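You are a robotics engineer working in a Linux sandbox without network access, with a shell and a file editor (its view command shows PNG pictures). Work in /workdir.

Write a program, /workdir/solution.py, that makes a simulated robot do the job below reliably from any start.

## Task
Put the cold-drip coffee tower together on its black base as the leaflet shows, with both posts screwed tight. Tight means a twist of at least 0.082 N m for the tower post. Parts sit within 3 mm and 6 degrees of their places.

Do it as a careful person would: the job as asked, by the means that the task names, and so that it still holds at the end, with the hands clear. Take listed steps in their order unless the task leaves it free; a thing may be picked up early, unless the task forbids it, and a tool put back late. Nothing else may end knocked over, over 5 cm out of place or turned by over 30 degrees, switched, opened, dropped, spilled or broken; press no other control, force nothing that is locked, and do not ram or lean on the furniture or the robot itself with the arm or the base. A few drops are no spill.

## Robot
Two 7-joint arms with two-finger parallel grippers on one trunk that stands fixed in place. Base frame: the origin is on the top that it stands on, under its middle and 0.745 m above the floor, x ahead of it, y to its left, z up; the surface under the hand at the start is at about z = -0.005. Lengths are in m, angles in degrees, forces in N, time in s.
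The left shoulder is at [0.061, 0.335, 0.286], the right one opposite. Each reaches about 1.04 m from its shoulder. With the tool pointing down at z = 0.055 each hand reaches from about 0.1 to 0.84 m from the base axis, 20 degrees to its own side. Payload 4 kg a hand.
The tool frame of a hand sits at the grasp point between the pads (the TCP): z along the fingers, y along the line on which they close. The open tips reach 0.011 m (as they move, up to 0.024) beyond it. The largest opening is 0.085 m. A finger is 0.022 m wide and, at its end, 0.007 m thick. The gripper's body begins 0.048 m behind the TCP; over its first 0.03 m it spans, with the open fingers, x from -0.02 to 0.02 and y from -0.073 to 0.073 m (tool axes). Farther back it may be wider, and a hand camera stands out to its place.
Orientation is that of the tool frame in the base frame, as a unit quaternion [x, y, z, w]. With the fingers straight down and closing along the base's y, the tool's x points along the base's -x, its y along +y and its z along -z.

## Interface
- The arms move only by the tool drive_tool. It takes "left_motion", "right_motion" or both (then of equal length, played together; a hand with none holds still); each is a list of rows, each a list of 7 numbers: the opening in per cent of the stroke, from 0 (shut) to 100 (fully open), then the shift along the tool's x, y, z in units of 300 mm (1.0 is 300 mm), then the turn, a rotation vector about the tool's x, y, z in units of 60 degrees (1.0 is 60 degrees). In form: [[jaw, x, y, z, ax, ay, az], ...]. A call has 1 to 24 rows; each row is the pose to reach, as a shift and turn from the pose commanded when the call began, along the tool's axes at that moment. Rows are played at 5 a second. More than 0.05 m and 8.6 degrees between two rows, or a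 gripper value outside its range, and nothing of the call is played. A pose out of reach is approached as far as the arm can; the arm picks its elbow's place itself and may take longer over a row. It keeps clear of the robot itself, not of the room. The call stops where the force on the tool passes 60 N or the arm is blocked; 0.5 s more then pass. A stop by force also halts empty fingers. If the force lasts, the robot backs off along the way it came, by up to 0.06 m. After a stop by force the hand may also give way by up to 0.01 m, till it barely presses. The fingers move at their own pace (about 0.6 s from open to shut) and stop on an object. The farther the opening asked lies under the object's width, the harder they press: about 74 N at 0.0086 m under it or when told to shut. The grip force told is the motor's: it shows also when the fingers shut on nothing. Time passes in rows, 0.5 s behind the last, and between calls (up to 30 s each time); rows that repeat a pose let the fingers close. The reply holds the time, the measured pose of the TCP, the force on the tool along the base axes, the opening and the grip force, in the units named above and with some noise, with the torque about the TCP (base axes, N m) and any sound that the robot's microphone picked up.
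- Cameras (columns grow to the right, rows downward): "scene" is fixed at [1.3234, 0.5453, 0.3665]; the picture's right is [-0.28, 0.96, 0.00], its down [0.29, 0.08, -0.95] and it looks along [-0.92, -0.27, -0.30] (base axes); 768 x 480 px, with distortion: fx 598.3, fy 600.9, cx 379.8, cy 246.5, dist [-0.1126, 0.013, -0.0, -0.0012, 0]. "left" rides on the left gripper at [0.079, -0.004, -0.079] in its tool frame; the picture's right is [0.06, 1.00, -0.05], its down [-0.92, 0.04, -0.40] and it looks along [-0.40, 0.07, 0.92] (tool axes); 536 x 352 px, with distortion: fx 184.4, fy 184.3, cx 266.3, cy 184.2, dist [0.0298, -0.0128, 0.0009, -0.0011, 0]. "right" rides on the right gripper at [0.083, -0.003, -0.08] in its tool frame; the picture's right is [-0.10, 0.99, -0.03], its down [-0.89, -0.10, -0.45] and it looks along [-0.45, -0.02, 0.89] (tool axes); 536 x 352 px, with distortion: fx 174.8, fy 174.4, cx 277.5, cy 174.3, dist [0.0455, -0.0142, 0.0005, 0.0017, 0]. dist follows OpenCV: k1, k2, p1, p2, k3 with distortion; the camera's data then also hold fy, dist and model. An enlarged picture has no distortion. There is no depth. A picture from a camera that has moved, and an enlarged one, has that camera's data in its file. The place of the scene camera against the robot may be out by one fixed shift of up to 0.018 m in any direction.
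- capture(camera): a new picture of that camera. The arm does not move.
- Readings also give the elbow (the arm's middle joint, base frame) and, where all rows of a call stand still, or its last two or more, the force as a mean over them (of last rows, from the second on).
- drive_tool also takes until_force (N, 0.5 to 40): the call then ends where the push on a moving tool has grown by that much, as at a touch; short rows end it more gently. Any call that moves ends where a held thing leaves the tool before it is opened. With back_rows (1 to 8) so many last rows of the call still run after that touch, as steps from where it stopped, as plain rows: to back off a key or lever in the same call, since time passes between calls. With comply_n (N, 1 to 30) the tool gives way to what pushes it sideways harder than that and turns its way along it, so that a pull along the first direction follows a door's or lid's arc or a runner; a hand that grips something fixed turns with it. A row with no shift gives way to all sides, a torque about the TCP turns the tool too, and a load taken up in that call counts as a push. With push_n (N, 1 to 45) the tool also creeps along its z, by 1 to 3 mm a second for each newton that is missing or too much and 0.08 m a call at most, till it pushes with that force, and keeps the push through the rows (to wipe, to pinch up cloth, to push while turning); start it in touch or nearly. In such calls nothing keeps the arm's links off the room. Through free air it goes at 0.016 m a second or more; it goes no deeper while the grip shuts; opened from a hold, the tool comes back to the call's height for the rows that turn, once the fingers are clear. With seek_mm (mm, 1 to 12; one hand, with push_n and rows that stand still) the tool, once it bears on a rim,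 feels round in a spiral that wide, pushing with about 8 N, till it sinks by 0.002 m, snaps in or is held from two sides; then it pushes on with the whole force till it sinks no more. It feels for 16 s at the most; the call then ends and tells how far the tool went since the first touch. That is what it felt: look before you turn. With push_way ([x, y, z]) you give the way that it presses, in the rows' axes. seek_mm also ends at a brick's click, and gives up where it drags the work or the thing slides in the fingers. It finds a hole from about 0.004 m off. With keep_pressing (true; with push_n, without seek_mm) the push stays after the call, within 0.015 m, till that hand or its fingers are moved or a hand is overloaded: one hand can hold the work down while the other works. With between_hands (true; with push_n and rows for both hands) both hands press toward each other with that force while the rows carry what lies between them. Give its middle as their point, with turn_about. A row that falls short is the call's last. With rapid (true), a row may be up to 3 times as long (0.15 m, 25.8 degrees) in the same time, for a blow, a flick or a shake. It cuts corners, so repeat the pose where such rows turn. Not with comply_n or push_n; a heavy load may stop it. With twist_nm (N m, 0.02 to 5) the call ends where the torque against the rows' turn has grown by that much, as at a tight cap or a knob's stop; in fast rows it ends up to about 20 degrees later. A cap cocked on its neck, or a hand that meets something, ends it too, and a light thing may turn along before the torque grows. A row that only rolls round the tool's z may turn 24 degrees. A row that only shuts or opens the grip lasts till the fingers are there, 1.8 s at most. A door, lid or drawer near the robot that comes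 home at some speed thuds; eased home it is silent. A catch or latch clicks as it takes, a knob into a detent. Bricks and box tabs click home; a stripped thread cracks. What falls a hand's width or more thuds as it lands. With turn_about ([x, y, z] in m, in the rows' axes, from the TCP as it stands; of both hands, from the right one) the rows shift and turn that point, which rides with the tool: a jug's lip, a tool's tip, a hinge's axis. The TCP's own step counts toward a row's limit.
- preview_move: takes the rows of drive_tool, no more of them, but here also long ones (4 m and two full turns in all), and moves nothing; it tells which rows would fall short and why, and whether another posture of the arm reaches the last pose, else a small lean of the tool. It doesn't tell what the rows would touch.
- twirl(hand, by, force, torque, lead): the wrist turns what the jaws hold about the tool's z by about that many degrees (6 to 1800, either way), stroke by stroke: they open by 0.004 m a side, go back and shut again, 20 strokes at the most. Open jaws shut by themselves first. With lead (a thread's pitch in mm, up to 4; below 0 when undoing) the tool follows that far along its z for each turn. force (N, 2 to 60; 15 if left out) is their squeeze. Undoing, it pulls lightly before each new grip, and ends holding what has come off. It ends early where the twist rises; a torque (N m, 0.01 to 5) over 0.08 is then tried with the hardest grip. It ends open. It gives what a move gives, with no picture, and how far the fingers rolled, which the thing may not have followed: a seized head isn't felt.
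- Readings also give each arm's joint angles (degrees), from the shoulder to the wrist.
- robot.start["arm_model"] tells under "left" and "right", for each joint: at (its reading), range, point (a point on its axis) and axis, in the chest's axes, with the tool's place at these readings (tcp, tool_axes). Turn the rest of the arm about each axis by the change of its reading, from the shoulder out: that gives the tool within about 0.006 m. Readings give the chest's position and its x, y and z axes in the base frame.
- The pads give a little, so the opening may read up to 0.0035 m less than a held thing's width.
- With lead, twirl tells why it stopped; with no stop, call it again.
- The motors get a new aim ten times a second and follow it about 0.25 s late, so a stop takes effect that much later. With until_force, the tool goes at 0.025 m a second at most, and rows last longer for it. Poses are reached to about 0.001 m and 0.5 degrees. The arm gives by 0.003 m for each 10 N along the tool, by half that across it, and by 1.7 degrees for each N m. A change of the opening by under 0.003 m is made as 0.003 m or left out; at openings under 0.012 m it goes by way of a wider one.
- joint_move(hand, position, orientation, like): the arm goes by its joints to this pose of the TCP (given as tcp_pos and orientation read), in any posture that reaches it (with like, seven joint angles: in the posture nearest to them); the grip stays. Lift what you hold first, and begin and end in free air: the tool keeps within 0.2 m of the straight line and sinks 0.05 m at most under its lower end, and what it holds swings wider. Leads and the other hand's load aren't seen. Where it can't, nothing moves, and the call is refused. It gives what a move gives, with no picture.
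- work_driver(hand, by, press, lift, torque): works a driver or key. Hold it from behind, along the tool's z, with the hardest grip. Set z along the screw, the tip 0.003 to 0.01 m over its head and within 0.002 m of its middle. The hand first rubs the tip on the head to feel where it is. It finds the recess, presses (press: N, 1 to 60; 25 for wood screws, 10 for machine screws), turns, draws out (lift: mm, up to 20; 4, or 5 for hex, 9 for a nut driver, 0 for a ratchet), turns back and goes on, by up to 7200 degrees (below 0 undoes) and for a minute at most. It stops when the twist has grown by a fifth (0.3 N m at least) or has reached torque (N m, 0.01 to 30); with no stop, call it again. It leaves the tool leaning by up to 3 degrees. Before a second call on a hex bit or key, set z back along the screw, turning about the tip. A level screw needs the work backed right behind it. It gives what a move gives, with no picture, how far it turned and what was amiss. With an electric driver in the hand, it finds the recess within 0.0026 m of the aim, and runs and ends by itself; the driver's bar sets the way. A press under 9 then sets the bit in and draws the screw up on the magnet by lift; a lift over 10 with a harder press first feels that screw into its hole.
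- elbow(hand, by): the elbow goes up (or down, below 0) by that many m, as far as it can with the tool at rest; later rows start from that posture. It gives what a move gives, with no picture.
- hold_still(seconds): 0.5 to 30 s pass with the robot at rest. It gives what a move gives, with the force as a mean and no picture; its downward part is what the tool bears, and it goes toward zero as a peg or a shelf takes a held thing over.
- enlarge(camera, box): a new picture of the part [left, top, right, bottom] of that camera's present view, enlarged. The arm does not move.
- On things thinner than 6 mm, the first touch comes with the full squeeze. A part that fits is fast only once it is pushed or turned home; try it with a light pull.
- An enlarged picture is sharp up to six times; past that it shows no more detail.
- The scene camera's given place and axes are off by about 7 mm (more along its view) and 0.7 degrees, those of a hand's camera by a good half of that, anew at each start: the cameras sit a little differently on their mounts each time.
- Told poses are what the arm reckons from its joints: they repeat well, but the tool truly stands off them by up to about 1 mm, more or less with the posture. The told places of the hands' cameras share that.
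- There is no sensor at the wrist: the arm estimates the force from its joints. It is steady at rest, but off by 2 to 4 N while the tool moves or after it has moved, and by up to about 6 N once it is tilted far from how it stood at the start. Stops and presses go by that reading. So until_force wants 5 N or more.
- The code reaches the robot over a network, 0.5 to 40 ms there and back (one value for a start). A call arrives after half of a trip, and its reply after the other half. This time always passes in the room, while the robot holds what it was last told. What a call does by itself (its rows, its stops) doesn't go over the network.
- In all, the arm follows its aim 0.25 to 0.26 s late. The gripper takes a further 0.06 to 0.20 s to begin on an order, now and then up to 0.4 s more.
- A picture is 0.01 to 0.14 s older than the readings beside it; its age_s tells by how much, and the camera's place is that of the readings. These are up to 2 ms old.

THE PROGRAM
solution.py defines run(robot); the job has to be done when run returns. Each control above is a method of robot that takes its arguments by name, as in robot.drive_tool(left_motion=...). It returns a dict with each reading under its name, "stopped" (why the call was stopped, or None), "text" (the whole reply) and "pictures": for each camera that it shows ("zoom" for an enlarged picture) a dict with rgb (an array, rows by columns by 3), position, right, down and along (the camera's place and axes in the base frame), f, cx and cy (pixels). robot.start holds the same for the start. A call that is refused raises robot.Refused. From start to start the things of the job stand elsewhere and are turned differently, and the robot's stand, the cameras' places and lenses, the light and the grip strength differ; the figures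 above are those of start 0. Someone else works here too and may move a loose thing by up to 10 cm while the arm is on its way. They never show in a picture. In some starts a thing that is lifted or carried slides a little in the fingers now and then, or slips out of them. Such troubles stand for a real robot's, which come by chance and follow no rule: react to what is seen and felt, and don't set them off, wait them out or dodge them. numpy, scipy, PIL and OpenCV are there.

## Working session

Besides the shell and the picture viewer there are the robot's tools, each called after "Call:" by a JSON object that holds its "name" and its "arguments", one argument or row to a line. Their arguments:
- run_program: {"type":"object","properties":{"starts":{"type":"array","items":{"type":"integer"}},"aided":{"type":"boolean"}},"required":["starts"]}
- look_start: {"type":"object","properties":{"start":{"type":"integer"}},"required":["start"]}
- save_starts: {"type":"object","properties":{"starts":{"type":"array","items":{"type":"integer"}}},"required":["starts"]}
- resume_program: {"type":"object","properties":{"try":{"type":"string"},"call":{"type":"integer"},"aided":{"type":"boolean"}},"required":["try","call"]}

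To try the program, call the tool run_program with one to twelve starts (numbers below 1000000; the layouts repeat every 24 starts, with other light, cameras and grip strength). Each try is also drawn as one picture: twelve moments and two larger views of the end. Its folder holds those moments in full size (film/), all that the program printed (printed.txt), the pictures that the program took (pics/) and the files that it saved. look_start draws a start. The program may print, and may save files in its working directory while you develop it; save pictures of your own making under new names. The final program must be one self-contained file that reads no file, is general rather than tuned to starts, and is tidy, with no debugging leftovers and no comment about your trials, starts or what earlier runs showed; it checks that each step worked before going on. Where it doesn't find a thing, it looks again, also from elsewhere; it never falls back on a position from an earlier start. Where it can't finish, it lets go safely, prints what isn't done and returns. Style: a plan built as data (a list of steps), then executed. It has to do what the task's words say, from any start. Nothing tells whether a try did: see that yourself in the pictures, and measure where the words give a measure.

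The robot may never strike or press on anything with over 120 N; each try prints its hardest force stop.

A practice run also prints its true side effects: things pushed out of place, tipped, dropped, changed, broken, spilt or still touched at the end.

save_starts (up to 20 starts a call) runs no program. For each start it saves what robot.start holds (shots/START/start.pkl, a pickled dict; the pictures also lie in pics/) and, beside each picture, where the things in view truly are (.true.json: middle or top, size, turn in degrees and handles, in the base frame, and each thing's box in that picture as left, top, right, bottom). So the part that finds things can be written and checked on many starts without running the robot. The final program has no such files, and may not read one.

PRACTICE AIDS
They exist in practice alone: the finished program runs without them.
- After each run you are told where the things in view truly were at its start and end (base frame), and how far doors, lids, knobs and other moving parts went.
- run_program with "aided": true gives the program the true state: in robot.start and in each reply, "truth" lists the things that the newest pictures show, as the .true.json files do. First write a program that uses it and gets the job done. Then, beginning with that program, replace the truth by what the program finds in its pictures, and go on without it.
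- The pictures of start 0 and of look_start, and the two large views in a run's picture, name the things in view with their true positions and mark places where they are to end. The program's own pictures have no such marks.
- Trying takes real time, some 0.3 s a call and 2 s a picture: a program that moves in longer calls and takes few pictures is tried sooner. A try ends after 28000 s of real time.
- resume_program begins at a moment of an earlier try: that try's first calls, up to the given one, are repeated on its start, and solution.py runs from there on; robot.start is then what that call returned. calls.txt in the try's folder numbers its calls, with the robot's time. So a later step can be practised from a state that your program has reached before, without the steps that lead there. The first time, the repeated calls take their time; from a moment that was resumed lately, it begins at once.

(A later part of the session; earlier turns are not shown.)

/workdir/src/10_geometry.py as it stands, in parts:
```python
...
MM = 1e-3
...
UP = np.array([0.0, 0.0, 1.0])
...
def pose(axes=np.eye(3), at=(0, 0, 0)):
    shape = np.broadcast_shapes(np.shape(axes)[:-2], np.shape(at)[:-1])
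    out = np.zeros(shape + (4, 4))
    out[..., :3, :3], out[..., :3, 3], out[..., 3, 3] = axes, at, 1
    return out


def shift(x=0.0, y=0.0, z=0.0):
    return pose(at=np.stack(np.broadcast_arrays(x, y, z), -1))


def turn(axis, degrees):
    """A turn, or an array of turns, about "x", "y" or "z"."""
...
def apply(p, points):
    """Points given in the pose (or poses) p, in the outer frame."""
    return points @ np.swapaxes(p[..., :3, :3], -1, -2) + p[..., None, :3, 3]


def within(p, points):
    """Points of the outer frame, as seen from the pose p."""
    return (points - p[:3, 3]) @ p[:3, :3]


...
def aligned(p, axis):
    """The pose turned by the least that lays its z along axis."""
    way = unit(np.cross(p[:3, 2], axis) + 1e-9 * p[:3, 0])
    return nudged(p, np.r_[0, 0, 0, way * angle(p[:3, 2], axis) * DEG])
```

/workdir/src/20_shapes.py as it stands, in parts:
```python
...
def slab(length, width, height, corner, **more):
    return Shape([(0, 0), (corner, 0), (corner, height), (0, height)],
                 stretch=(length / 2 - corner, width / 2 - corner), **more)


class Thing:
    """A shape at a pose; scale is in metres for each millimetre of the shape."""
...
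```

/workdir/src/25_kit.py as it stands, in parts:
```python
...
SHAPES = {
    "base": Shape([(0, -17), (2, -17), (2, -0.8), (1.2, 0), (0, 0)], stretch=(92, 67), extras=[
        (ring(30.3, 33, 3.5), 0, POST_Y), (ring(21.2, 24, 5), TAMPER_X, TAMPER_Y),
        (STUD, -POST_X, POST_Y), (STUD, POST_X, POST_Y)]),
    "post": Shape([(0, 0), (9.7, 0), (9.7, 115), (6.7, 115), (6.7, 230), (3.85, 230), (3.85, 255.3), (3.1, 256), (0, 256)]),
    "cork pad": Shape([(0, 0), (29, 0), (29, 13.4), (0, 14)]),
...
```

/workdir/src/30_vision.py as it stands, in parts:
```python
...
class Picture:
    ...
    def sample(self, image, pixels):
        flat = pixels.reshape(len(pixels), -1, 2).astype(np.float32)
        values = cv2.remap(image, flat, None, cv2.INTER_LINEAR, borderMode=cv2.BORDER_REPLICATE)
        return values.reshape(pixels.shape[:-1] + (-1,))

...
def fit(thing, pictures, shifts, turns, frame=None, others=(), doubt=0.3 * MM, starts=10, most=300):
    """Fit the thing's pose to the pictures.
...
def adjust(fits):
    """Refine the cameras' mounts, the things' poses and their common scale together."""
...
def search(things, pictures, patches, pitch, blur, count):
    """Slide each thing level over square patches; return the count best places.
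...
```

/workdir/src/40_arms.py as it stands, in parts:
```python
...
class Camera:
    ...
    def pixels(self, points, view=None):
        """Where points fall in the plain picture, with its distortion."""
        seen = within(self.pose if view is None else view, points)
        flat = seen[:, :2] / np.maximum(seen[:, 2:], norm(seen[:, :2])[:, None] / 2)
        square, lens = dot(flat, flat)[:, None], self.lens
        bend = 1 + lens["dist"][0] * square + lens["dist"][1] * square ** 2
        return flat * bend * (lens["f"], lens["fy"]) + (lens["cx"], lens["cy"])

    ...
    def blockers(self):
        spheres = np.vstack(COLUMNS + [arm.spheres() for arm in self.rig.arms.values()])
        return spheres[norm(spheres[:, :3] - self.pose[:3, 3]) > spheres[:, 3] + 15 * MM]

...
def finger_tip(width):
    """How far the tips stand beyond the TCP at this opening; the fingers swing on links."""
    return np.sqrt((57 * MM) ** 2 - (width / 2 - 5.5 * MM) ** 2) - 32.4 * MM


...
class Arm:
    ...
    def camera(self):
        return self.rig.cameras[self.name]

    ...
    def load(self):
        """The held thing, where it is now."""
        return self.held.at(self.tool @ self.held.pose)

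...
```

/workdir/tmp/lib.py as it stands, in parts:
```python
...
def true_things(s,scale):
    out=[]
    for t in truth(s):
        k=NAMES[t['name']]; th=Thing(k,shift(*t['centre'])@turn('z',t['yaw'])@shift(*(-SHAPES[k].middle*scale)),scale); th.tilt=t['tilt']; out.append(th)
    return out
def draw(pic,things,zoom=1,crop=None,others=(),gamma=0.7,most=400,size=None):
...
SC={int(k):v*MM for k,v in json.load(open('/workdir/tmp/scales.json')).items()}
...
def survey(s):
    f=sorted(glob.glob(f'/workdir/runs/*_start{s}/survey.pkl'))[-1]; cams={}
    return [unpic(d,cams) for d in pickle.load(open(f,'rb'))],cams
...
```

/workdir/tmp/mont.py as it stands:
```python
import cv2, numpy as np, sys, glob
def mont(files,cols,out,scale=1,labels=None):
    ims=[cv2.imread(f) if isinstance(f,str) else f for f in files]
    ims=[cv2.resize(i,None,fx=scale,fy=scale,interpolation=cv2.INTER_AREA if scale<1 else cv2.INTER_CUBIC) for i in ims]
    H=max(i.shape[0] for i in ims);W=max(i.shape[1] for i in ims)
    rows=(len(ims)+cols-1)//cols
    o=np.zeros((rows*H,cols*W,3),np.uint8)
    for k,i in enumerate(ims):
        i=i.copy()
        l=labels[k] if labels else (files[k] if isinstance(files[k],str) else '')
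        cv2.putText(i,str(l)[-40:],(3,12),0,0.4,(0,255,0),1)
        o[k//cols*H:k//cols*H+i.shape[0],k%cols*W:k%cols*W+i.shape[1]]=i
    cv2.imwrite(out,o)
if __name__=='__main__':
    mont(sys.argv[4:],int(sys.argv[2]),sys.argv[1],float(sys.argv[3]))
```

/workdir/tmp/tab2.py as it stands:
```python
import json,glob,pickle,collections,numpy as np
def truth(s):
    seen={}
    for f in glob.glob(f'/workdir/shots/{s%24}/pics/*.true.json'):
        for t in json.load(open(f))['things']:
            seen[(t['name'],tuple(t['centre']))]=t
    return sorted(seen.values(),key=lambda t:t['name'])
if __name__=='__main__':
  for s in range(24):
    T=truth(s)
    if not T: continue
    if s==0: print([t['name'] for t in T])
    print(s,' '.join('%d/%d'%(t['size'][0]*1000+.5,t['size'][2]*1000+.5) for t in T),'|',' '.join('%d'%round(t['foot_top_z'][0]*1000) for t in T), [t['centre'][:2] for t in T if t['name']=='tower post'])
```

Call:
{"name": "run_program", "arguments": {
  "starts": [2,3,10,17,18,19,20,22]
}}

```text
start 2: the program ran to its end; ended at 75 s after 71 calls; force stops 0; side effects: none; picture: runs/009_start2/film.png
truly, at the start (base frame, m): cork pad middle [0.682, -0.006, 0.011], turned -35.0 degrees; coffee tamper middle [0.569, 0.095, 0.036], turned 44.0 degrees; small carafe middle [0.389, 0.314, 0.042], turned 121.0 degrees; funnel top middle [0.379, 0.092, 0.018], turned 169.0 degrees; dark tower shelf middle [0.702, -0.189, 0.024], turned -50.0 degrees; pale tower shelf middle [0.635, -0.262, 0.024], turned 135.0 degrees; brewing cup middle [0.209, 0.237, 0.041], turned -163.0 degrees; filter basket middle [0.51, 0.159, 0.034], turned -108.0 degrees; water spreader middle [0.309, 0.279, 0.017], turned 90.0 degrees; post knob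 middle [0.503, -0.346, 0.022], turned 26.0 degrees; post knob middle [0.462, -0.267, 0.022], turned -142.0 degrees; drip valve middle [0.194, 0.16, 0.033], turned 109.0 degrees; water flask middle [0.303, 0.026, 0.05], turned 125.0 degrees; flask lid middle [0.474, 0.094, 0.024], turned 173.0 degrees; tower post middle [0.504, -0.262, 0.133], turned -176.0 degrees; tower post middle [0.557, -0.33, 0.133], turned -68.0 degrees
truly, at the end (base frame, m): cork pad middle [0.682, -0.006, 0.011], turned -35.0 degrees; coffee tamper middle [0.569, 0.095, 0.036], turned 44.0 degrees; small carafe middle [0.389, 0.314, 0.042], turned 121.0 degrees; funnel top middle [0.379, 0.092, 0.018], turned 169.0 degrees; dark tower shelf middle [0.702, -0.189, 0.024], turned -50.0 degrees; pale tower shelf middle [0.635, -0.262, 0.024], turned 135.0 degrees; brewing cup middle [0.209, 0.237, 0.041], turned -163.0 degrees; filter basket middle [0.51, 0.159, 0.034], turned -108.0 degrees; water spreader middle [0.309, 0.279, 0.017], turned 90.0 degrees; post knob middle [0.503, -0.346, 0.022], turned 26.0 degrees; post knob middle [0.462, -0.267, 0.022], turned -142.0 degrees; drip valve middle [0.194, 0.16, 0.033], turned 109.0 degrees; water flask middle [0.303, 0.026, 0.05], turned 125.0 degrees; flask lid middle [0.474, 0.094, 0.024], turned 173.0 degrees; tower post middle [0.504, -0.262, 0.133], turned -176.0 degrees; tower post middle [0.557, -0.33, 0.133], turned -68.0 degrees
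base 0.6938055788535338 [ 0.45394405 -0.06143323  0.0188714 ] 4.256197214126587
92.19693779945374

start 3: the program ran to its end; ended at 71 s after 72 calls; force stops 0; side effects: none; picture: runs/009_start3/film.png
truly, at the start (base frame, m): cork pad middle [0.666, -0.033, 0.014], turned -135.0 degrees; coffee tamper middle [0.358, 0.26, 0.034], turned 47.0 degrees; small carafe middle [0.301, 0.013, 0.04], turned -30.0 degrees; funnel top middle [0.47, 0.091, 0.017], turned -134.0 degrees; dark tower shelf middle [0.729, -0.163, 0.022], turned 134.0 degrees; pale tower shelf middle [0.623, -0.249, 0.022], turned -63.0 degrees; brewing cup middle [0.21, 0.211, 0.039], turned -160.0 degrees; filter basket middle [0.313, 0.103, 0.032], turned -61.0 degrees; water spreader middle [0.308, 0.332, 0.016], turned -8.0 degrees; post knob middle [0.763, -0.128, 0.012], turned -158.0 degrees; post knob middle [0.35, 0.028, 0.02], turned 31.0 degrees; drip valve middle [0.266, 0.279, 0.031], turned 125.0 degrees; water flask middle [0.424, 0.213, 0.048], turned -129.0 degrees; flask lid middle [0.161, 0.067, 0.019], turned -147.0 degrees; tower post middle [0.503, -0.262, 0.129], turned -29.0 degrees; tower post middle [0.556, -0.329, 0.129], turned 60.0 degrees
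truly, at the end (base frame, m): cork pad middle [0.666, -0.033, 0.014], turned -135.0 degrees; coffee tamper middle [0.358, 0.26, 0.034], turned 47.0 degrees; small carafe middle [0.301, 0.013, 0.04], turned -30.0 degrees; funnel top middle [0.47, 0.091, 0.017], turned -134.0 degrees; dark tower shelf middle [0.729, -0.163, 0.022], turned 134.0 degrees; pale tower shelf middle [0.623, -0.249, 0.022], turned -63.0 degrees; brewing cup middle [0.21, 0.211, 0.039], turned -160.0 degrees; filter basket middle [0.313, 0.103, 0.032], turned -61.0 degrees; water spreader middle [0.308, 0.332, 0.016], turned -8.0 degrees; post knob middle [0.763, -0.128, 0.012], turned -158.0 degrees; post knob middle [0.35, 0.028, 0.02], turned 31.0 degrees; drip valve middle [0.266, 0.279, 0.031], turned 125.0 degrees; water flask middle [0.424, 0.213, 0.048], turned -129.0 degrees; flask lid middle [0.161, 0.067, 0.019], turned -147.0 degrees; tower post middle [0.503, -0.262, 0.129], turned -29.0 degrees; tower post middle [0.556, -0.329, 0.129], turned 60.0 degrees
base 0.6867170427306052 [ 0.44867272 -0.06411     0.01973774] 2.757800579071045
84.38032245635986

start 10: the program ran to its end; ended at 70 s after 70 calls; force stops 0; side effects: none; picture: runs/009_start10/film.png
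truly, at the start (base frame, m): cork pad middle [0.652, 0.109, 0.002], turned -37.0 degrees; coffee tamper middle [0.535, -0.095, 0.025], turned 20.0 degrees; small carafe middle [0.157, 0.163, 0.031], turned -128.0 degrees; funnel top middle [0.38, 0.131, 0.008], turned -126.0 degrees; dark tower shelf middle [0.746, -0.056, 0.014], turned -21.0 degrees; pale tower shelf middle [0.669, -0.106, 0.014], turned -32.0 degrees; brewing cup middle [0.237, 0.433, 0.021], turned -58.0 degrees; filter basket middle [0.25, 0.028, 0.023], turned 115.0 degrees; water spreader middle [0.348, 0.277, 0.007], turned 146.0 degrees; post knob middle [0.431, 0.219, 0.011], turned -13.0 degrees; post knob middle [0.618, -0.168, 0.011], turned 139.0 degrees; drip valve middle [0.19, 0.282, 0.022], turned 116.0 degrees; water flask middle [0.335, 0.384, 0.03], turned -135.0 degrees; flask lid middle [0.513, 0.164, 0.013], turned -6.0 degrees; tower post middle [0.545, -0.17, 0.119], turned -69.0 degrees; tower post middle [0.609, -0.225, 0.119], turned -156.0 degrees
truly, at the end (base frame, m): cork pad middle [0.652, 0.109, 0.002], turned -37.0 degrees; coffee tamper middle [0.535, -0.095, 0.025], turned 20.0 degrees; small carafe middle [0.157, 0.163, 0.031], turned -128.0 degrees; funnel top middle [0.38, 0.131, 0.008], turned -126.0 degrees; dark tower shelf middle [0.746, -0.056, 0.014], turned -21.0 degrees; pale tower shelf middle [0.669, -0.106, 0.014], turned -32.0 degrees; brewing cup middle [0.237, 0.433, 0.021], turned -58.0 degrees; filter basket middle [0.25, 0.028, 0.023], turned 115.0 degrees; water spreader middle [0.348, 0.277, 0.007], turned 146.0 degrees; post knob middle [0.431, 0.219, 0.011], turned -13.0 degrees; post knob middle [0.618, -0.168, 0.011], turned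 139.0 degrees; drip valve middle [0.19, 0.282, 0.022], turned 116.0 degrees; water flask middle [0.335, 0.384, 0.03], turned -135.0 degrees; flask lid middle [0.513, 0.164, 0.013], turned -6.0 degrees; tower post middle [0.545, -0.17, 0.119], turned -69.0 degrees; tower post middle [0.609, -0.225, 0.119], turned -156.0 degrees
base 0.5194573113205398 [0.4534363  0.01362373 0.01881137] 2.617271661758423
85.44485855102539

start 17: the program ran to its end; ended at 76 s after 64 calls; force stops 0; side effects: none; picture: runs/009_start17/film.png
truly, at the start (base frame, m): cork pad middle [0.533, 0.2, 0.009], turned 107.0 degrees; coffee tamper middle [0.369, 0.242, 0.031], turned -120.0 degrees; small carafe middle [0.303, -0.026, 0.037], turned -19.0 degrees; funnel top middle [0.184, 0.309, 0.012], turned 43.0 degrees; dark tower shelf middle [0.692, -0.174, 0.02], turned -35.0 degrees; pale tower shelf middle [0.746, -0.103, 0.02], turned -32.0 degrees; brewing cup middle [0.412, 0.16, 0.036], turned -143.0 degrees; filter basket middle [0.596, 0.149, 0.026], turned 43.0 degrees; water spreader middle [0.206, 0.17, 0.013], turned 58.0 degrees; post knob middle [0.365, -0.057, 0.017], turned 172.0 degrees; post knob middle [0.545, -0.306, 0.009], turned 156.0 degrees; drip valve middle [0.428, 0.282, 0.029], turned 74.0 degrees; water flask middle [0.246, 0.108, 0.049], turned -13.0 degrees; flask lid middle [0.295, 0.373, 0.019], turned -87.0 degrees; tower post middle [0.549, -0.21, 0.129], turned -144.0 degrees; tower post middle [0.613, -0.27, 0.129], turned 143.0 degrees
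truly, at the end (base frame, m): cork pad middle [0.533, 0.2, 0.009], turned 107.0 degrees; coffee tamper middle [0.369, 0.242, 0.031], turned -120.0 degrees; small carafe middle [0.303, -0.026, 0.037], turned -19.0 degrees; funnel top middle [0.184, 0.309, 0.012], turned 43.0 degrees; dark tower shelf middle [0.692, -0.174, 0.02], turned -35.0 degrees; pale tower shelf middle [0.746, -0.103, 0.02], turned -32.0 degrees; brewing cup middle [0.412, 0.16, 0.036], turned -143.0 degrees; filter basket middle [0.596, 0.149, 0.026], turned 43.0 degrees; water spreader middle [0.206, 0.17, 0.013], turned 58.0 degrees; post knob middle [0.365, -0.057, 0.017], turned 172.0 degrees; post knob middle [0.545, -0.306, 0.009], turned 156.0 degrees; drip valve middle [0.428, 0.282, 0.029], turned 74.0 degrees; water flask middle [0.246, 0.108, 0.049], turned -13.0 degrees; flask lid middle [0.295, 0.373, 0.019], turned -87.0 degrees; tower post middle [0.549, -0.21, 0.129], turned -144.0 degrees; tower post middle [0.613, -0.27, 0.129], turned 143.0 degrees
base 0.3800029699500342 [ 0.71666692 -0.13017771  0.03144537] 2.6686477661132812
no vantage
87.47547316551208

start 18: the program ran to its end; ended at 73 s after 68 calls; force stops 0; side effects: none; picture: runs/009_start18/film.png
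truly, at the start (base frame, m): cork pad middle [0.576, 0.019, 0.007], turned 39.0 degrees; coffee tamper middle [0.352, -0.088, 0.026], turned -68.0 degrees; small carafe middle [0.156, 0.181, 0.032], turned -85.0 degrees; funnel top middle [0.465, 0.151, 0.01], turned 141.0 degrees; dark tower shelf middle [0.677, -0.167, 0.015], turned 130.0 degrees; pale tower shelf middle [0.768, -0.094, 0.015], turned -27.0 degrees; brewing cup middle [0.314, 0.149, 0.031], turned -3.0 degrees; filter basket middle [0.384, 0.211, 0.025], turned 43.0 degrees; water spreader middle [0.247, 0.321, 0.006], turned -64.0 degrees; post knob middle [0.513, 0.182, 0.005], turned 173.0 degrees; post knob middle [0.589, -0.252, 0.013], turned 121.0 degrees; drip valve middle [0.263, 0.179, 0.027], turned -109.0 degrees; water flask middle [0.237, 0.121, 0.04], turned -162.0 degrees; flask lid middle [0.368, 0.074, 0.015], turned -1.0 degrees; tower post middle [0.575, -0.219, 0.119], turned -65.0 degrees; tower post middle [0.64, -0.27, 0.119], turned 33.0 degrees
truly, at the end (base frame, m): cork pad middle [0.576, 0.019, 0.007], turned 39.0 degrees; coffee tamper middle [0.352, -0.088, 0.026], turned -68.0 degrees; small carafe middle [0.156, 0.181, 0.032], turned -85.0 degrees; funnel top middle [0.465, 0.151, 0.01], turned 141.0 degrees; dark tower shelf middle [0.677, -0.167, 0.015], turned 130.0 degrees; pale tower shelf middle [0.768, -0.094, 0.015], turned -27.0 degrees; brewing cup middle [0.314, 0.149, 0.031], turned -3.0 degrees; filter basket middle [0.384, 0.211, 0.025], turned 43.0 degrees; water spreader middle [0.247, 0.321, 0.006], turned -64.0 degrees; post knob middle [0.513, 0.182, 0.005], turned 173.0 degrees; post knob middle [0.589, -0.252, 0.013], turned 121.0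 degrees; drip valve middle [0.263, 0.179, 0.027], turned -109.0 degrees; water flask middle [0.237, 0.121, 0.04], turned -162.0 degrees; flask lid middle [0.368, 0.074, 0.015], turned -1.0 degrees; tower post middle [0.575, -0.219, 0.119], turned -65.0 degrees; tower post middle [0.64, -0.27, 0.119], turned 33.0 degrees
base 0.6143837375630586 [ 0.47837198 -0.0451757   0.02144527] 4.629423141479492
89.65266513824463

start 19: the program ran to its end; ended at 72 s after 80 calls; force stops 0; side effects: none; picture: runs/009_start19/film.png
truly, at the start (base frame, m): cork pad middle [0.637, -0.007, 0.016], turned 29.0 degrees; coffee tamper middle [0.585, 0.032, 0.036], turned -68.0 degrees; small carafe middle [0.287, 0.037, 0.042], turned 63.0 degrees; funnel top middle [0.398, 0.298, 0.019], turned 72.0 degrees; dark tower shelf middle [0.635, -0.241, 0.024], turned 148.0 degrees; pale tower shelf middle [0.713, -0.163, 0.024], turned 116.0 degrees; brewing cup middle [0.167, 0.194, 0.041], turned 16.0 degrees; filter basket middle [0.379, 0.063, 0.034], turned -41.0 degrees; water spreader middle [0.303, 0.162, 0.018], turned 77.0 degrees; post knob middle [0.306, -0.075, 0.022], turned -144.0 degrees; post knob middle [0.607, -0.071, 0.022], turned -87.0 degrees; drip valve middle [0.228, 0.249, 0.029], turned -125.0 degrees; water flask middle [0.301, 0.36, 0.051], turned 45.0 degrees; flask lid middle [0.51, 0.066, 0.024], turned 171.0 degrees; tower post middle [0.505, -0.243, 0.135], turned -47.0 degrees; tower post middle [0.559, -0.34, 0.135], turned 91.0 degrees
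truly, at the end (base frame, m): cork pad middle [0.637, -0.007, 0.016], turned 29.0 degrees; coffee tamper middle [0.585, 0.032, 0.036], turned -68.0 degrees; small carafe middle [0.287, 0.037, 0.042], turned 63.0 degrees; funnel top middle [0.398, 0.298, 0.019], turned 72.0 degrees; dark tower shelf middle [0.635, -0.241, 0.024], turned 148.0 degrees; pale tower shelf middle [0.713, -0.163, 0.024], turned 116.0 degrees; brewing cup middle [0.167, 0.194, 0.041], turned 16.0 degrees; filter basket middle [0.379, 0.063, 0.034], turned -41.0 degrees; water spreader middle [0.303, 0.162, 0.018], turned 77.0 degrees; post knob middle [0.306, -0.075, 0.022], turned -144.0 degrees; post knob middle [0.607, -0.071, 0.022], turned -87.0 degrees; drip valve middle [0.228, 0.249, 0.029], turned -125.0 degrees; water flask middle [0.301, 0.36, 0.051], turned 45.0 degrees; flask lid middle [0.51, 0.066, 0.024], turned 171.0 degrees; tower post middle [0.505, -0.243, 0.135], turned -47.0 degrees; tower post middle [0.559, -0.34, 0.135], turned 91.0 degrees
base 0.6652837388545504 [ 0.44922246 -0.06115836  0.03628996] 3.4720685482025146
95.08765697479248

start 20: the program ran to its end; ended at 72 s after 77 calls; force stops 0; side effects: none; picture: runs/009_start20/film.png
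truly, at the start (base frame, m): cork pad middle [0.261, 0.302, 0.006], turned -130.0 degrees; coffee tamper middle [0.345, 0.122, 0.027], turned 83.0 degrees; small carafe middle [0.32, 0.229, 0.033], turned 144.0 degrees; funnel top middle [0.592, 0.092, 0.006], turned -152.0 degrees; dark tower shelf middle [0.707, -0.158, 0.015], turned 121.0 degrees; pale tower shelf middle [0.663, -0.247, 0.015], turned 118.0 degrees; brewing cup middle [0.21, 0.043, 0.032], turned 87.0 degrees; filter basket middle [0.404, 0.379, 0.015], turned 140.0 degrees; water spreader middle [0.639, 0.016, 0.008], turned 36.0 degrees; post knob middle [0.629, -0.077, 0.013], turned 147.0 degrees; post knob middle [0.453, -0.203, 0.013], turned -101.0 degrees; drip valve middle [0.184, 0.19, 0.024], turned 56.0 degrees; water flask middle [0.455, 0.167, 0.041], turned 35.0 degrees; flask lid middle [0.155, 0.106, 0.015], turned 40.0 degrees; tower post middle [0.491, -0.277, 0.125], turned -34.0 degrees; tower post middle [0.571, -0.332, 0.125], turned -85.0 degrees
truly, at the end (base frame, m): cork pad middle [0.261, 0.302, 0.006], turned -130.0 degrees; coffee tamper middle [0.345, 0.122, 0.027], turned 83.0 degrees; small carafe middle [0.32, 0.229, 0.033], turned 144.0 degrees; funnel top middle [0.592, 0.092, 0.006], turned -152.0 degrees; dark tower shelf middle [0.707, -0.158, 0.015], turned 121.0 degrees; pale tower shelf middle [0.663, -0.247, 0.015], turned 118.0 degrees; brewing cup middle [0.21, 0.043, 0.032], turned 87.0 degrees; filter basket middle [0.404, 0.379, 0.015], turned 140.0 degrees; water spreader middle [0.639, 0.016, 0.008], turned 36.0 degrees; post knob middle [0.629, -0.077, 0.013], turned 147.0 degrees; post knob middle [0.453, -0.203, 0.013], turned -101.0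 degrees; drip valve middle [0.184, 0.19, 0.024], turned 56.0 degrees; water flask middle [0.455, 0.167, 0.041], turned 35.0 degrees; flask lid middle [0.155, 0.106, 0.015], turned 40.0 degrees; tower post middle [0.491, -0.277, 0.125], turned -34.0 degrees; tower post middle [0.571, -0.332, 0.125], turned -85.0 degrees
base 0.6456097683616221 [ 0.44813854 -0.06370793  0.01672913] 2.868269681930542
91.53606057167053

start 22: the program ran to its end; ended at 71 s after 73 calls; force stops 0; side effects: none; picture: runs/009_start22/film.png
truly, at the start (base frame, m): cork pad middle [0.279, 0.078, 0.007], turned 124.0 degrees; coffee tamper middle [0.609, 0.134, 0.019], turned -19.0 degrees; small carafe middle [0.137, 0.066, 0.028], turned 143.0 degrees; funnel top middle [0.454, 0.198, 0.01], turned 53.0 degrees; dark tower shelf middle [0.649, -0.162, 0.016], turned 129.0 degrees; pale tower shelf middle [0.734, -0.087, 0.016], turned 130.0 degrees; brewing cup middle [0.325, 0.226, 0.032], turned 126.0 degrees; filter basket middle [0.372, 0.273, 0.025], turned -47.0 degrees; water spreader middle [0.323, 0.344, 0.009], turned -162.0 degrees; post knob middle [0.658, -0.284, 0.013], turned 176.0 degrees; post knob middle [0.492, -0.152, 0.013], turned 95.0 degrees; drip valve middle [0.201, 0.294, 0.024], turned 139.0 degrees; water flask middle [0.176, 0.152, 0.041], turned -86.0 degrees; flask lid middle [0.361, 0.13, 0.015], turned -163.0 degrees; tower post middle [0.502, -0.187, 0.122], turned 56.0 degrees; tower post middle [0.594, -0.252, 0.122], turned 28.0 degrees
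truly, at the end (base frame, m): cork pad middle [0.279, 0.078, 0.007], turned 124.0 degrees; coffee tamper middle [0.609, 0.134, 0.019], turned -19.0 degrees; small carafe middle [0.137, 0.066, 0.028], turned 143.0 degrees; funnel top middle [0.454, 0.198, 0.01], turned 53.0 degrees; dark tower shelf middle [0.649, -0.162, 0.016], turned 129.0 degrees; pale tower shelf middle [0.734, -0.087, 0.016], turned 130.0 degrees; brewing cup middle [0.325, 0.226, 0.032], turned 126.0 degrees; filter basket middle [0.372, 0.273, 0.025], turned -47.0 degrees; water spreader middle [0.323, 0.344, 0.009], turned -162.0 degrees; post knob middle [0.658, -0.284, 0.013], turned 176.0 degrees; post knob middle [0.492, -0.152, 0.013], turned 95.0 degrees; drip valve middle [0.201, 0.294, 0.024], turned 139.0 degrees; water flask middle [0.176, 0.152, 0.041], turned -86.0 degrees; flask lid middle [0.361, 0.13, 0.015], turned -163.0 degrees; tower post middle [0.502, -0.187, 0.122], turned 56.0 degrees; tower post middle [0.594, -0.252, 0.122], turned 28.0 degrees
base 0.54478318571685 [ 0.4491285  -0.00774726  0.011011  ] 2.864841938018799
85.89970469474792
```

```bash
cd /workdir && rm -f tmp/a.png && cat > tmp/cal.py <<'E'
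from lib import *
SV=[0,2,3,10,15,17,18,19,20,22]
def calib(s):
    allp,cams=survey(s); pics=[p for p in allp if p.tag=='survey']
    b=Thing('base',pics[-1].d['base'],SC[s])
    if s==17:
        g=[Thing("base", shift(z=0.025) @ turn("z", yaw), SC[s]) for yaw in range(-60,-30,3)]
        b=search(g,pics,[(0.45,0,0.06)],4*MM,2,1)[0]
    f=fit(b,pics,(6,6,8),(0,0,3),doubt=5*MM); adjust([f]); f=fit(f.thing,pics,(1,1,1),(0,0,.5),doubt=1.5*MM); adjust([f]); b=f.thing
    T=true_things(s,b.scale); th=[t for t in T if t.tilt<3]
    for it,d in enumerate((1.5,0.7,0.4)):
        al=[b]+th
        fs=[fit(t,pics,(2,2,2) if it==0 else (1,1,1),(0,0,0 if t.shape.round else 1),others=[o for o in al if o is not t],doubt=d*MM) for t in al]
        adjust([f for f in fs if f.score>0.35]); b=fs[0].thing; th=[f.thing for f in fs[1:]]
        for t in th: t.pose=aligned(t.pose,UP)
    E=np.array([a.middle-t.middle for a,t in zip(th,[t for t in T if t.tilt<3])])/MM
    print(s,'scale %.4f (%.4f)'%(b.scale/MM,SC[s]/MM),'err',E.mean(0),E.std(0),'base',b.pose[:3,3]*1000,'%.1f'%((b.pose[2,3]-np.median([t.pose[2,3] for t in th]))/MM),np.array([f.score for f in fs]))
    return dict(pics=allp,cams=cams,base=b,things=th,odd=[t for t in T if t.tilt>=3])
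def cached(s):
    allp,cams=survey(s); d=pickle.load(open(f'/workdir/tmp/cal{s}.pkl','rb'))
    for p,n in zip(allp,d['nudges']): p.nudge=n
    for k,c in cams.items(): c.fix=d['fix'][k]
    return [p for p in allp if p.tag=='survey'],[Thing(*t) for t in d['things']],[p for p in allp if p.tag!='survey']
def store(s,pics,things):
    pickle.dump(dict(nudges=[p.nudge for p in pics],fix={p.camera.name:p.camera.fix for p in pics},things=[(t.kind,t.pose,t.scale) for t in things]),open(f'/workdir/tmp/cal{s}.pkl','wb'))
def ortho(pics,frame,u,v,res):
    U,V=np.meshgrid(np.arange(*u,res),np.arange(*v,res)); P=apply(frame,np.stack([U,V,0*U],-1).reshape(-1,3)); out=[]
    for p in pics:
        px=p.pixels(P).reshape(U.shape+(2,)); im=p.sample(p.rgb,px).astype(float); ok=((px>3)&(px<p.size-4)).all(-1)&(p.sample(p.covered.astype(np.uint8),px)[...,0]>0)
        im[~ok]=np.nan; out.append(im)
    return np.nan_to_num(np.nanmedian(out,0)).astype(np.uint8)
if __name__=='__main__':
    import warnings; warnings.simplefilter('ignore'); ims=[]
    for s in SV:
        d=calib(s); store(s,d['pics'],[d['base']]+d['things'])
        im=ortho([p for p in d['pics'] if p.tag=='survey'][:-1],d['base'].pose@shift(z=-0.02),(-0.52,0.52),(-0.26,0.3),0.002)[:,:,::-1].copy()
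        for x in np.arange(-.5,.51,.1):
            for y in np.arange(-.2,.31,.1): cv2.circle(im,(int((x+.52)*500+.5),int((y+.26)*500+.5)),1,(0,0,255),-1)
        ims.append(im)
    mont(ims,3,'tmp/a.png',labels=SV)
E
time python tmp/cal.py
```

```text
0 scale 0.9570 (0.9568) err [-0.32  0.04  0.52] [0.6  0.45 0.73] base [544.51 212.34  23.34] 19.7 [0.68 0.46 0.6  0.61 0.65 0.58 0.67 0.57 0.71 0.64 0.65 0.62 0.59 0.57 0.68 0.49 0.67]
2 scale 0.9728 (0.9683) err [ 0.12  1.3  -0.66] [0.38 0.61 0.7 ] base [448.77 -57.24  28.05] 19.9 [0.68 0.47 0.66 0.67 0.59 0.65 0.58 0.65 0.76 0.59 0.65 0.45 0.53 0.56 0.47 0.71]
3 scale 0.9513 (0.9492) err [ 0.22 -0.12 -0.12] [0.28 0.3  0.45] base [448.45 -63.04  26.37] 19.0 [0.69 0.51 0.64 0.73 0.79 0.65 0.72 0.71 0.83 0.68 0.7  0.64 0.66 0.69 0.6  0.69]
10 scale 0.9411 (0.9381) err [-0.21 -0.02  0.38] [0.35 0.4  0.56] base [453.77  12.11  18.05] 19.0 [0.67 0.47 0.64 0.7  0.6  0.67 0.63 0.7  0.74 0.62 0.64 0.52 0.61 0.64 0.52 0.66]
15 scale 1.0019 (1.0000) err [ 0.12  0.06 -2.17] [0.64 0.7  0.76] base [458.87  -9.91  20.41] 20.9 [0.67 0.62 0.69 0.64 0.62 0.59 0.65 0.68 0.61 0.58 0.52 0.55 0.57 0.5  0.69]
17 scale 0.9745 (0.9741) err [0.69 0.35 0.03] [0.9  0.82 1.19] base [464.27 -15.68  24.01] 19.7 [0.63 0.47 0.62 0.66 0.52 0.61 0.69 0.56 0.6  0.54 0.61 0.64 0.44 0.48]
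18 scale 0.9261 (0.9254) err [-1.05  0.08  2.11] [0.35 0.44 0.52] base [476.41 -42.63  22.08] 19.2 [0.7  0.49 0.66 0.71 0.66 0.56 0.66 0.61 0.64 0.7  0.62 0.57 0.51 0.57 0.6  0.5 ]
19 scale 0.9935 (0.9883) err [-0.07  0.49 -1.83] [0.59 0.43 0.6 ] base [446.9  -62.13  26.76] 20.0 [0.66 0.5  0.64 0.63 0.71 0.7  0.62 0.58 0.77 0.68 0.62 0.62 0.69 0.6  0.56 0.68]
20 scale 0.9838 (0.9818) err [ 0.07 -1.23  0.36] [0.49 0.29 0.72] base [449.3  -63.12  19.79] 19.8 [0.7  0.5  0.62 0.61 0.73 0.58 0.53 0.78 0.6  0.63 0.54 0.64 0.59 0.54 0.74]
22 scale 0.9548 (0.9534) err [ 0.33 -0.04 -0.97] [0.33 0.46 0.41] base [445.92  -5.2   19.1 ] 19.8 [0.67 0.48 0.61 0.68 0.66 0.61 0.65 0.6  0.63 0.71 0.58 0.63 0.7  0.58 0.49 0.66]
real	1m5.243s
user	1m4.605s
sys	0m0.808s
```

View /workdir/tmp/a.png

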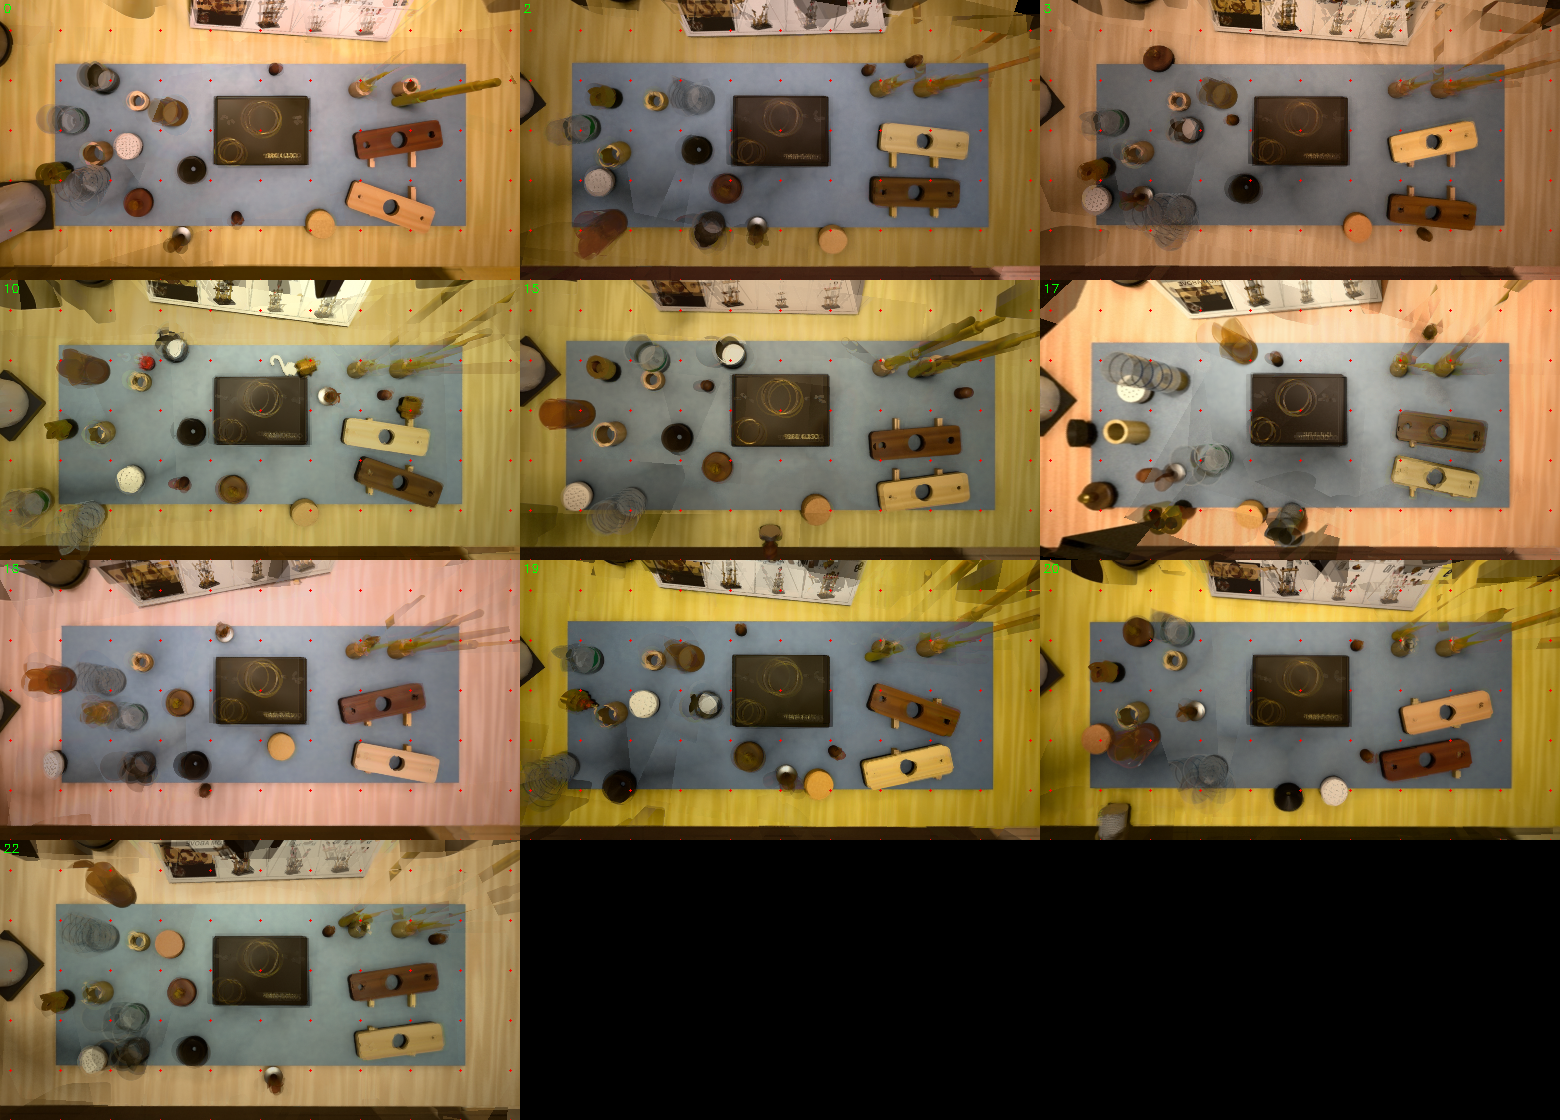

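```bash
cd /workdir && rm -f tmp/a.png && cat > tmp/t.py <<'E'
from cal import *
SHAPES['pad']=slab(22,37.5,7,0.5)
def pads(tool,w): return [Thing('pad',tool@turn('z',a)@shift(0,w/2,finger_tip(w)-18.75*MM)@turn('x',-90),MM) for a in (0,180)]
ims=[]
for s in SV:
    pics,th,pp=cached(s)
    for p in pp:
        if p.size[0]!=536: continue
        if not np.allclose((p.d['tool']@p.d['mount']),p.told,atol=2e-3): continue
        out=[]; fs=[]
        for t in pads(p.d['tool'],p.d['width']):
            p.blockers=p.blockers[:0]
            f=fit(t,[p],(1.5,1.5,1.5),(0,0,0),frame=p.d['tool'],doubt=0.05*MM,starts=20); fs.append(f.thing)
            out.append(np.r_[within(p.d['tool'],f.thing.middle)/MM-within(p.d['tool'],t.middle)/MM,f.score])
        print(s,p.camera.name,*out)
        if s in(3,10) : ims+=[draw(p,fs,crop=t,size=380,gamma=0.5) for t in fs]
mont(ims,4,'tmp/a.png')
E
python tmp/t.py
```

```text
0 left [-1.55  1.3   0.24  0.73] [-1.63 -0.7   0.49  0.7 ]
0 left [-0.81  0.8  -0.22  0.65] [-1.6  -0.74  1.07  0.68]
0 left [-0.89  0.88 -0.18  0.68] [-1.69 -0.72  0.71  0.67]
0 left [-0.78  0.78 -0.24  0.59] [-1.82 -0.84  0.96  0.7 ]
0 right [-1.05  0.99  0.59  0.68] [-1.04 -0.36  0.66  0.72]
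0 right [-0.36  0.48 -0.02  0.63] [-1.85 -0.78  1.51  0.73]
0 right [-0.9   0.86  0.45  0.71] [-1.04 -0.35  0.65  0.73]
0 right [-0.74  0.81  0.47  0.77] [-1.38 -0.57  0.89  0.72]
2 left [-1.81  1.28  0.48  0.71] [-2.11 -0.62  0.33  0.66]
2 right [-0.55  0.86  1.74  0.72] [-0.89 -0.45  1.8   0.68]
2 right [-0.95  1.09  1.97  0.7 ] [-0.71 -0.3   1.73  0.68]
3 left [-1.84  0.95  1.76  0.72] [-1.52 -1.02  1.3   0.69]
3 right [-1.13  0.94  0.91  0.74] [-1.19 -0.36  0.92  0.68]
3 right [-1.34  1.03  1.04  0.73] [-0.85 -0.19  0.74  0.69]
10 left [-2.    1.22  0.68  0.7 ] [-1.09 -0.13 -0.14  0.69]
10 right [-0.82  0.74 -0.06  0.74] [-0.86 -0.32 -0.03  0.69]
10 right [-1.11  0.88  0.01  0.68] [-0.97 -0.38  0.05  0.65]
15 left [-1.72  1.26  2.36  0.7 ] [-1.55 -0.51  2.06  0.69]
15 left [-1.23  0.96  2.25  0.64] [-1.13 -0.2   1.96  0.64]
15 left [-1.54  1.1   2.4   0.69] [-1.16 -0.3   2.07  0.7 ]
15 left [-1.2   0.93  2.19  0.68] [-1.27 -0.37  2.13  0.7 ]
15 right [-1.52  0.96  2.57  0.65] [-1.68 -1.2   2.68  0.68]
15 right [-1.06  0.69  1.45  0.68] [-1.51 -1.1   2.84  0.68]
15 right [-1.74  1.1   2.84  0.67] [-1.37 -0.98  2.45  0.63]
15 right [-1.23  0.75  1.49  0.65] [-1.3  -0.96  2.23  0.69]
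17 left [-1.7   1.47  1.3   0.67] [-2.32 -0.37  3.04  0.57]
17 right [-1.31  0.84  1.34  0.67] [-1.12 -0.6   0.91  0.66]
17 right [-0.97  0.69  0.98  0.68] [-1.06 -0.5   0.79  0.64]
18 left [-1.16  1.66 -0.85  0.67] [-1.74 -0.4  -0.6   0.73]
18 right [-0.95  0.72 -1.68  0.74] [-1.4  -0.98 -1.37  0.66]
18 right [-1.26  0.86 -1.53  0.68] [-1.05 -0.8  -1.56  0.67]
19 left [-1.38  0.97  2.82  0.7 ] [-1.12 -0.08  2.35  0.66]
19 right [-1.16  1.19  2.1   0.65] [-1.55 -0.08  3.54  0.63]
19 right [-1.96  1.7   3.79  0.67] [-1.68 -0.09  0.84  0.58]
20 left [-1.44  1.2   0.02  0.66] [-1.9  -0.64  0.06  0.69]
20 right [-1.53  0.85  0.72  0.65] [-1.49 -0.58  0.46  0.65]
20 right [-1.43  0.79  0.51  0.62] [-1.37 -0.56  0.36  0.69]
22 left [-1.58  1.26  2.46  0.63] [-1.64 -0.39  2.62  0.68]
22 right [-1.68  1.21  1.38  0.73] [-1.77 -0.33  1.67  0.64]
22 right [-1.61  1.16  1.42  0.68] [-1.61 -0.21  1.56  0.67]
```

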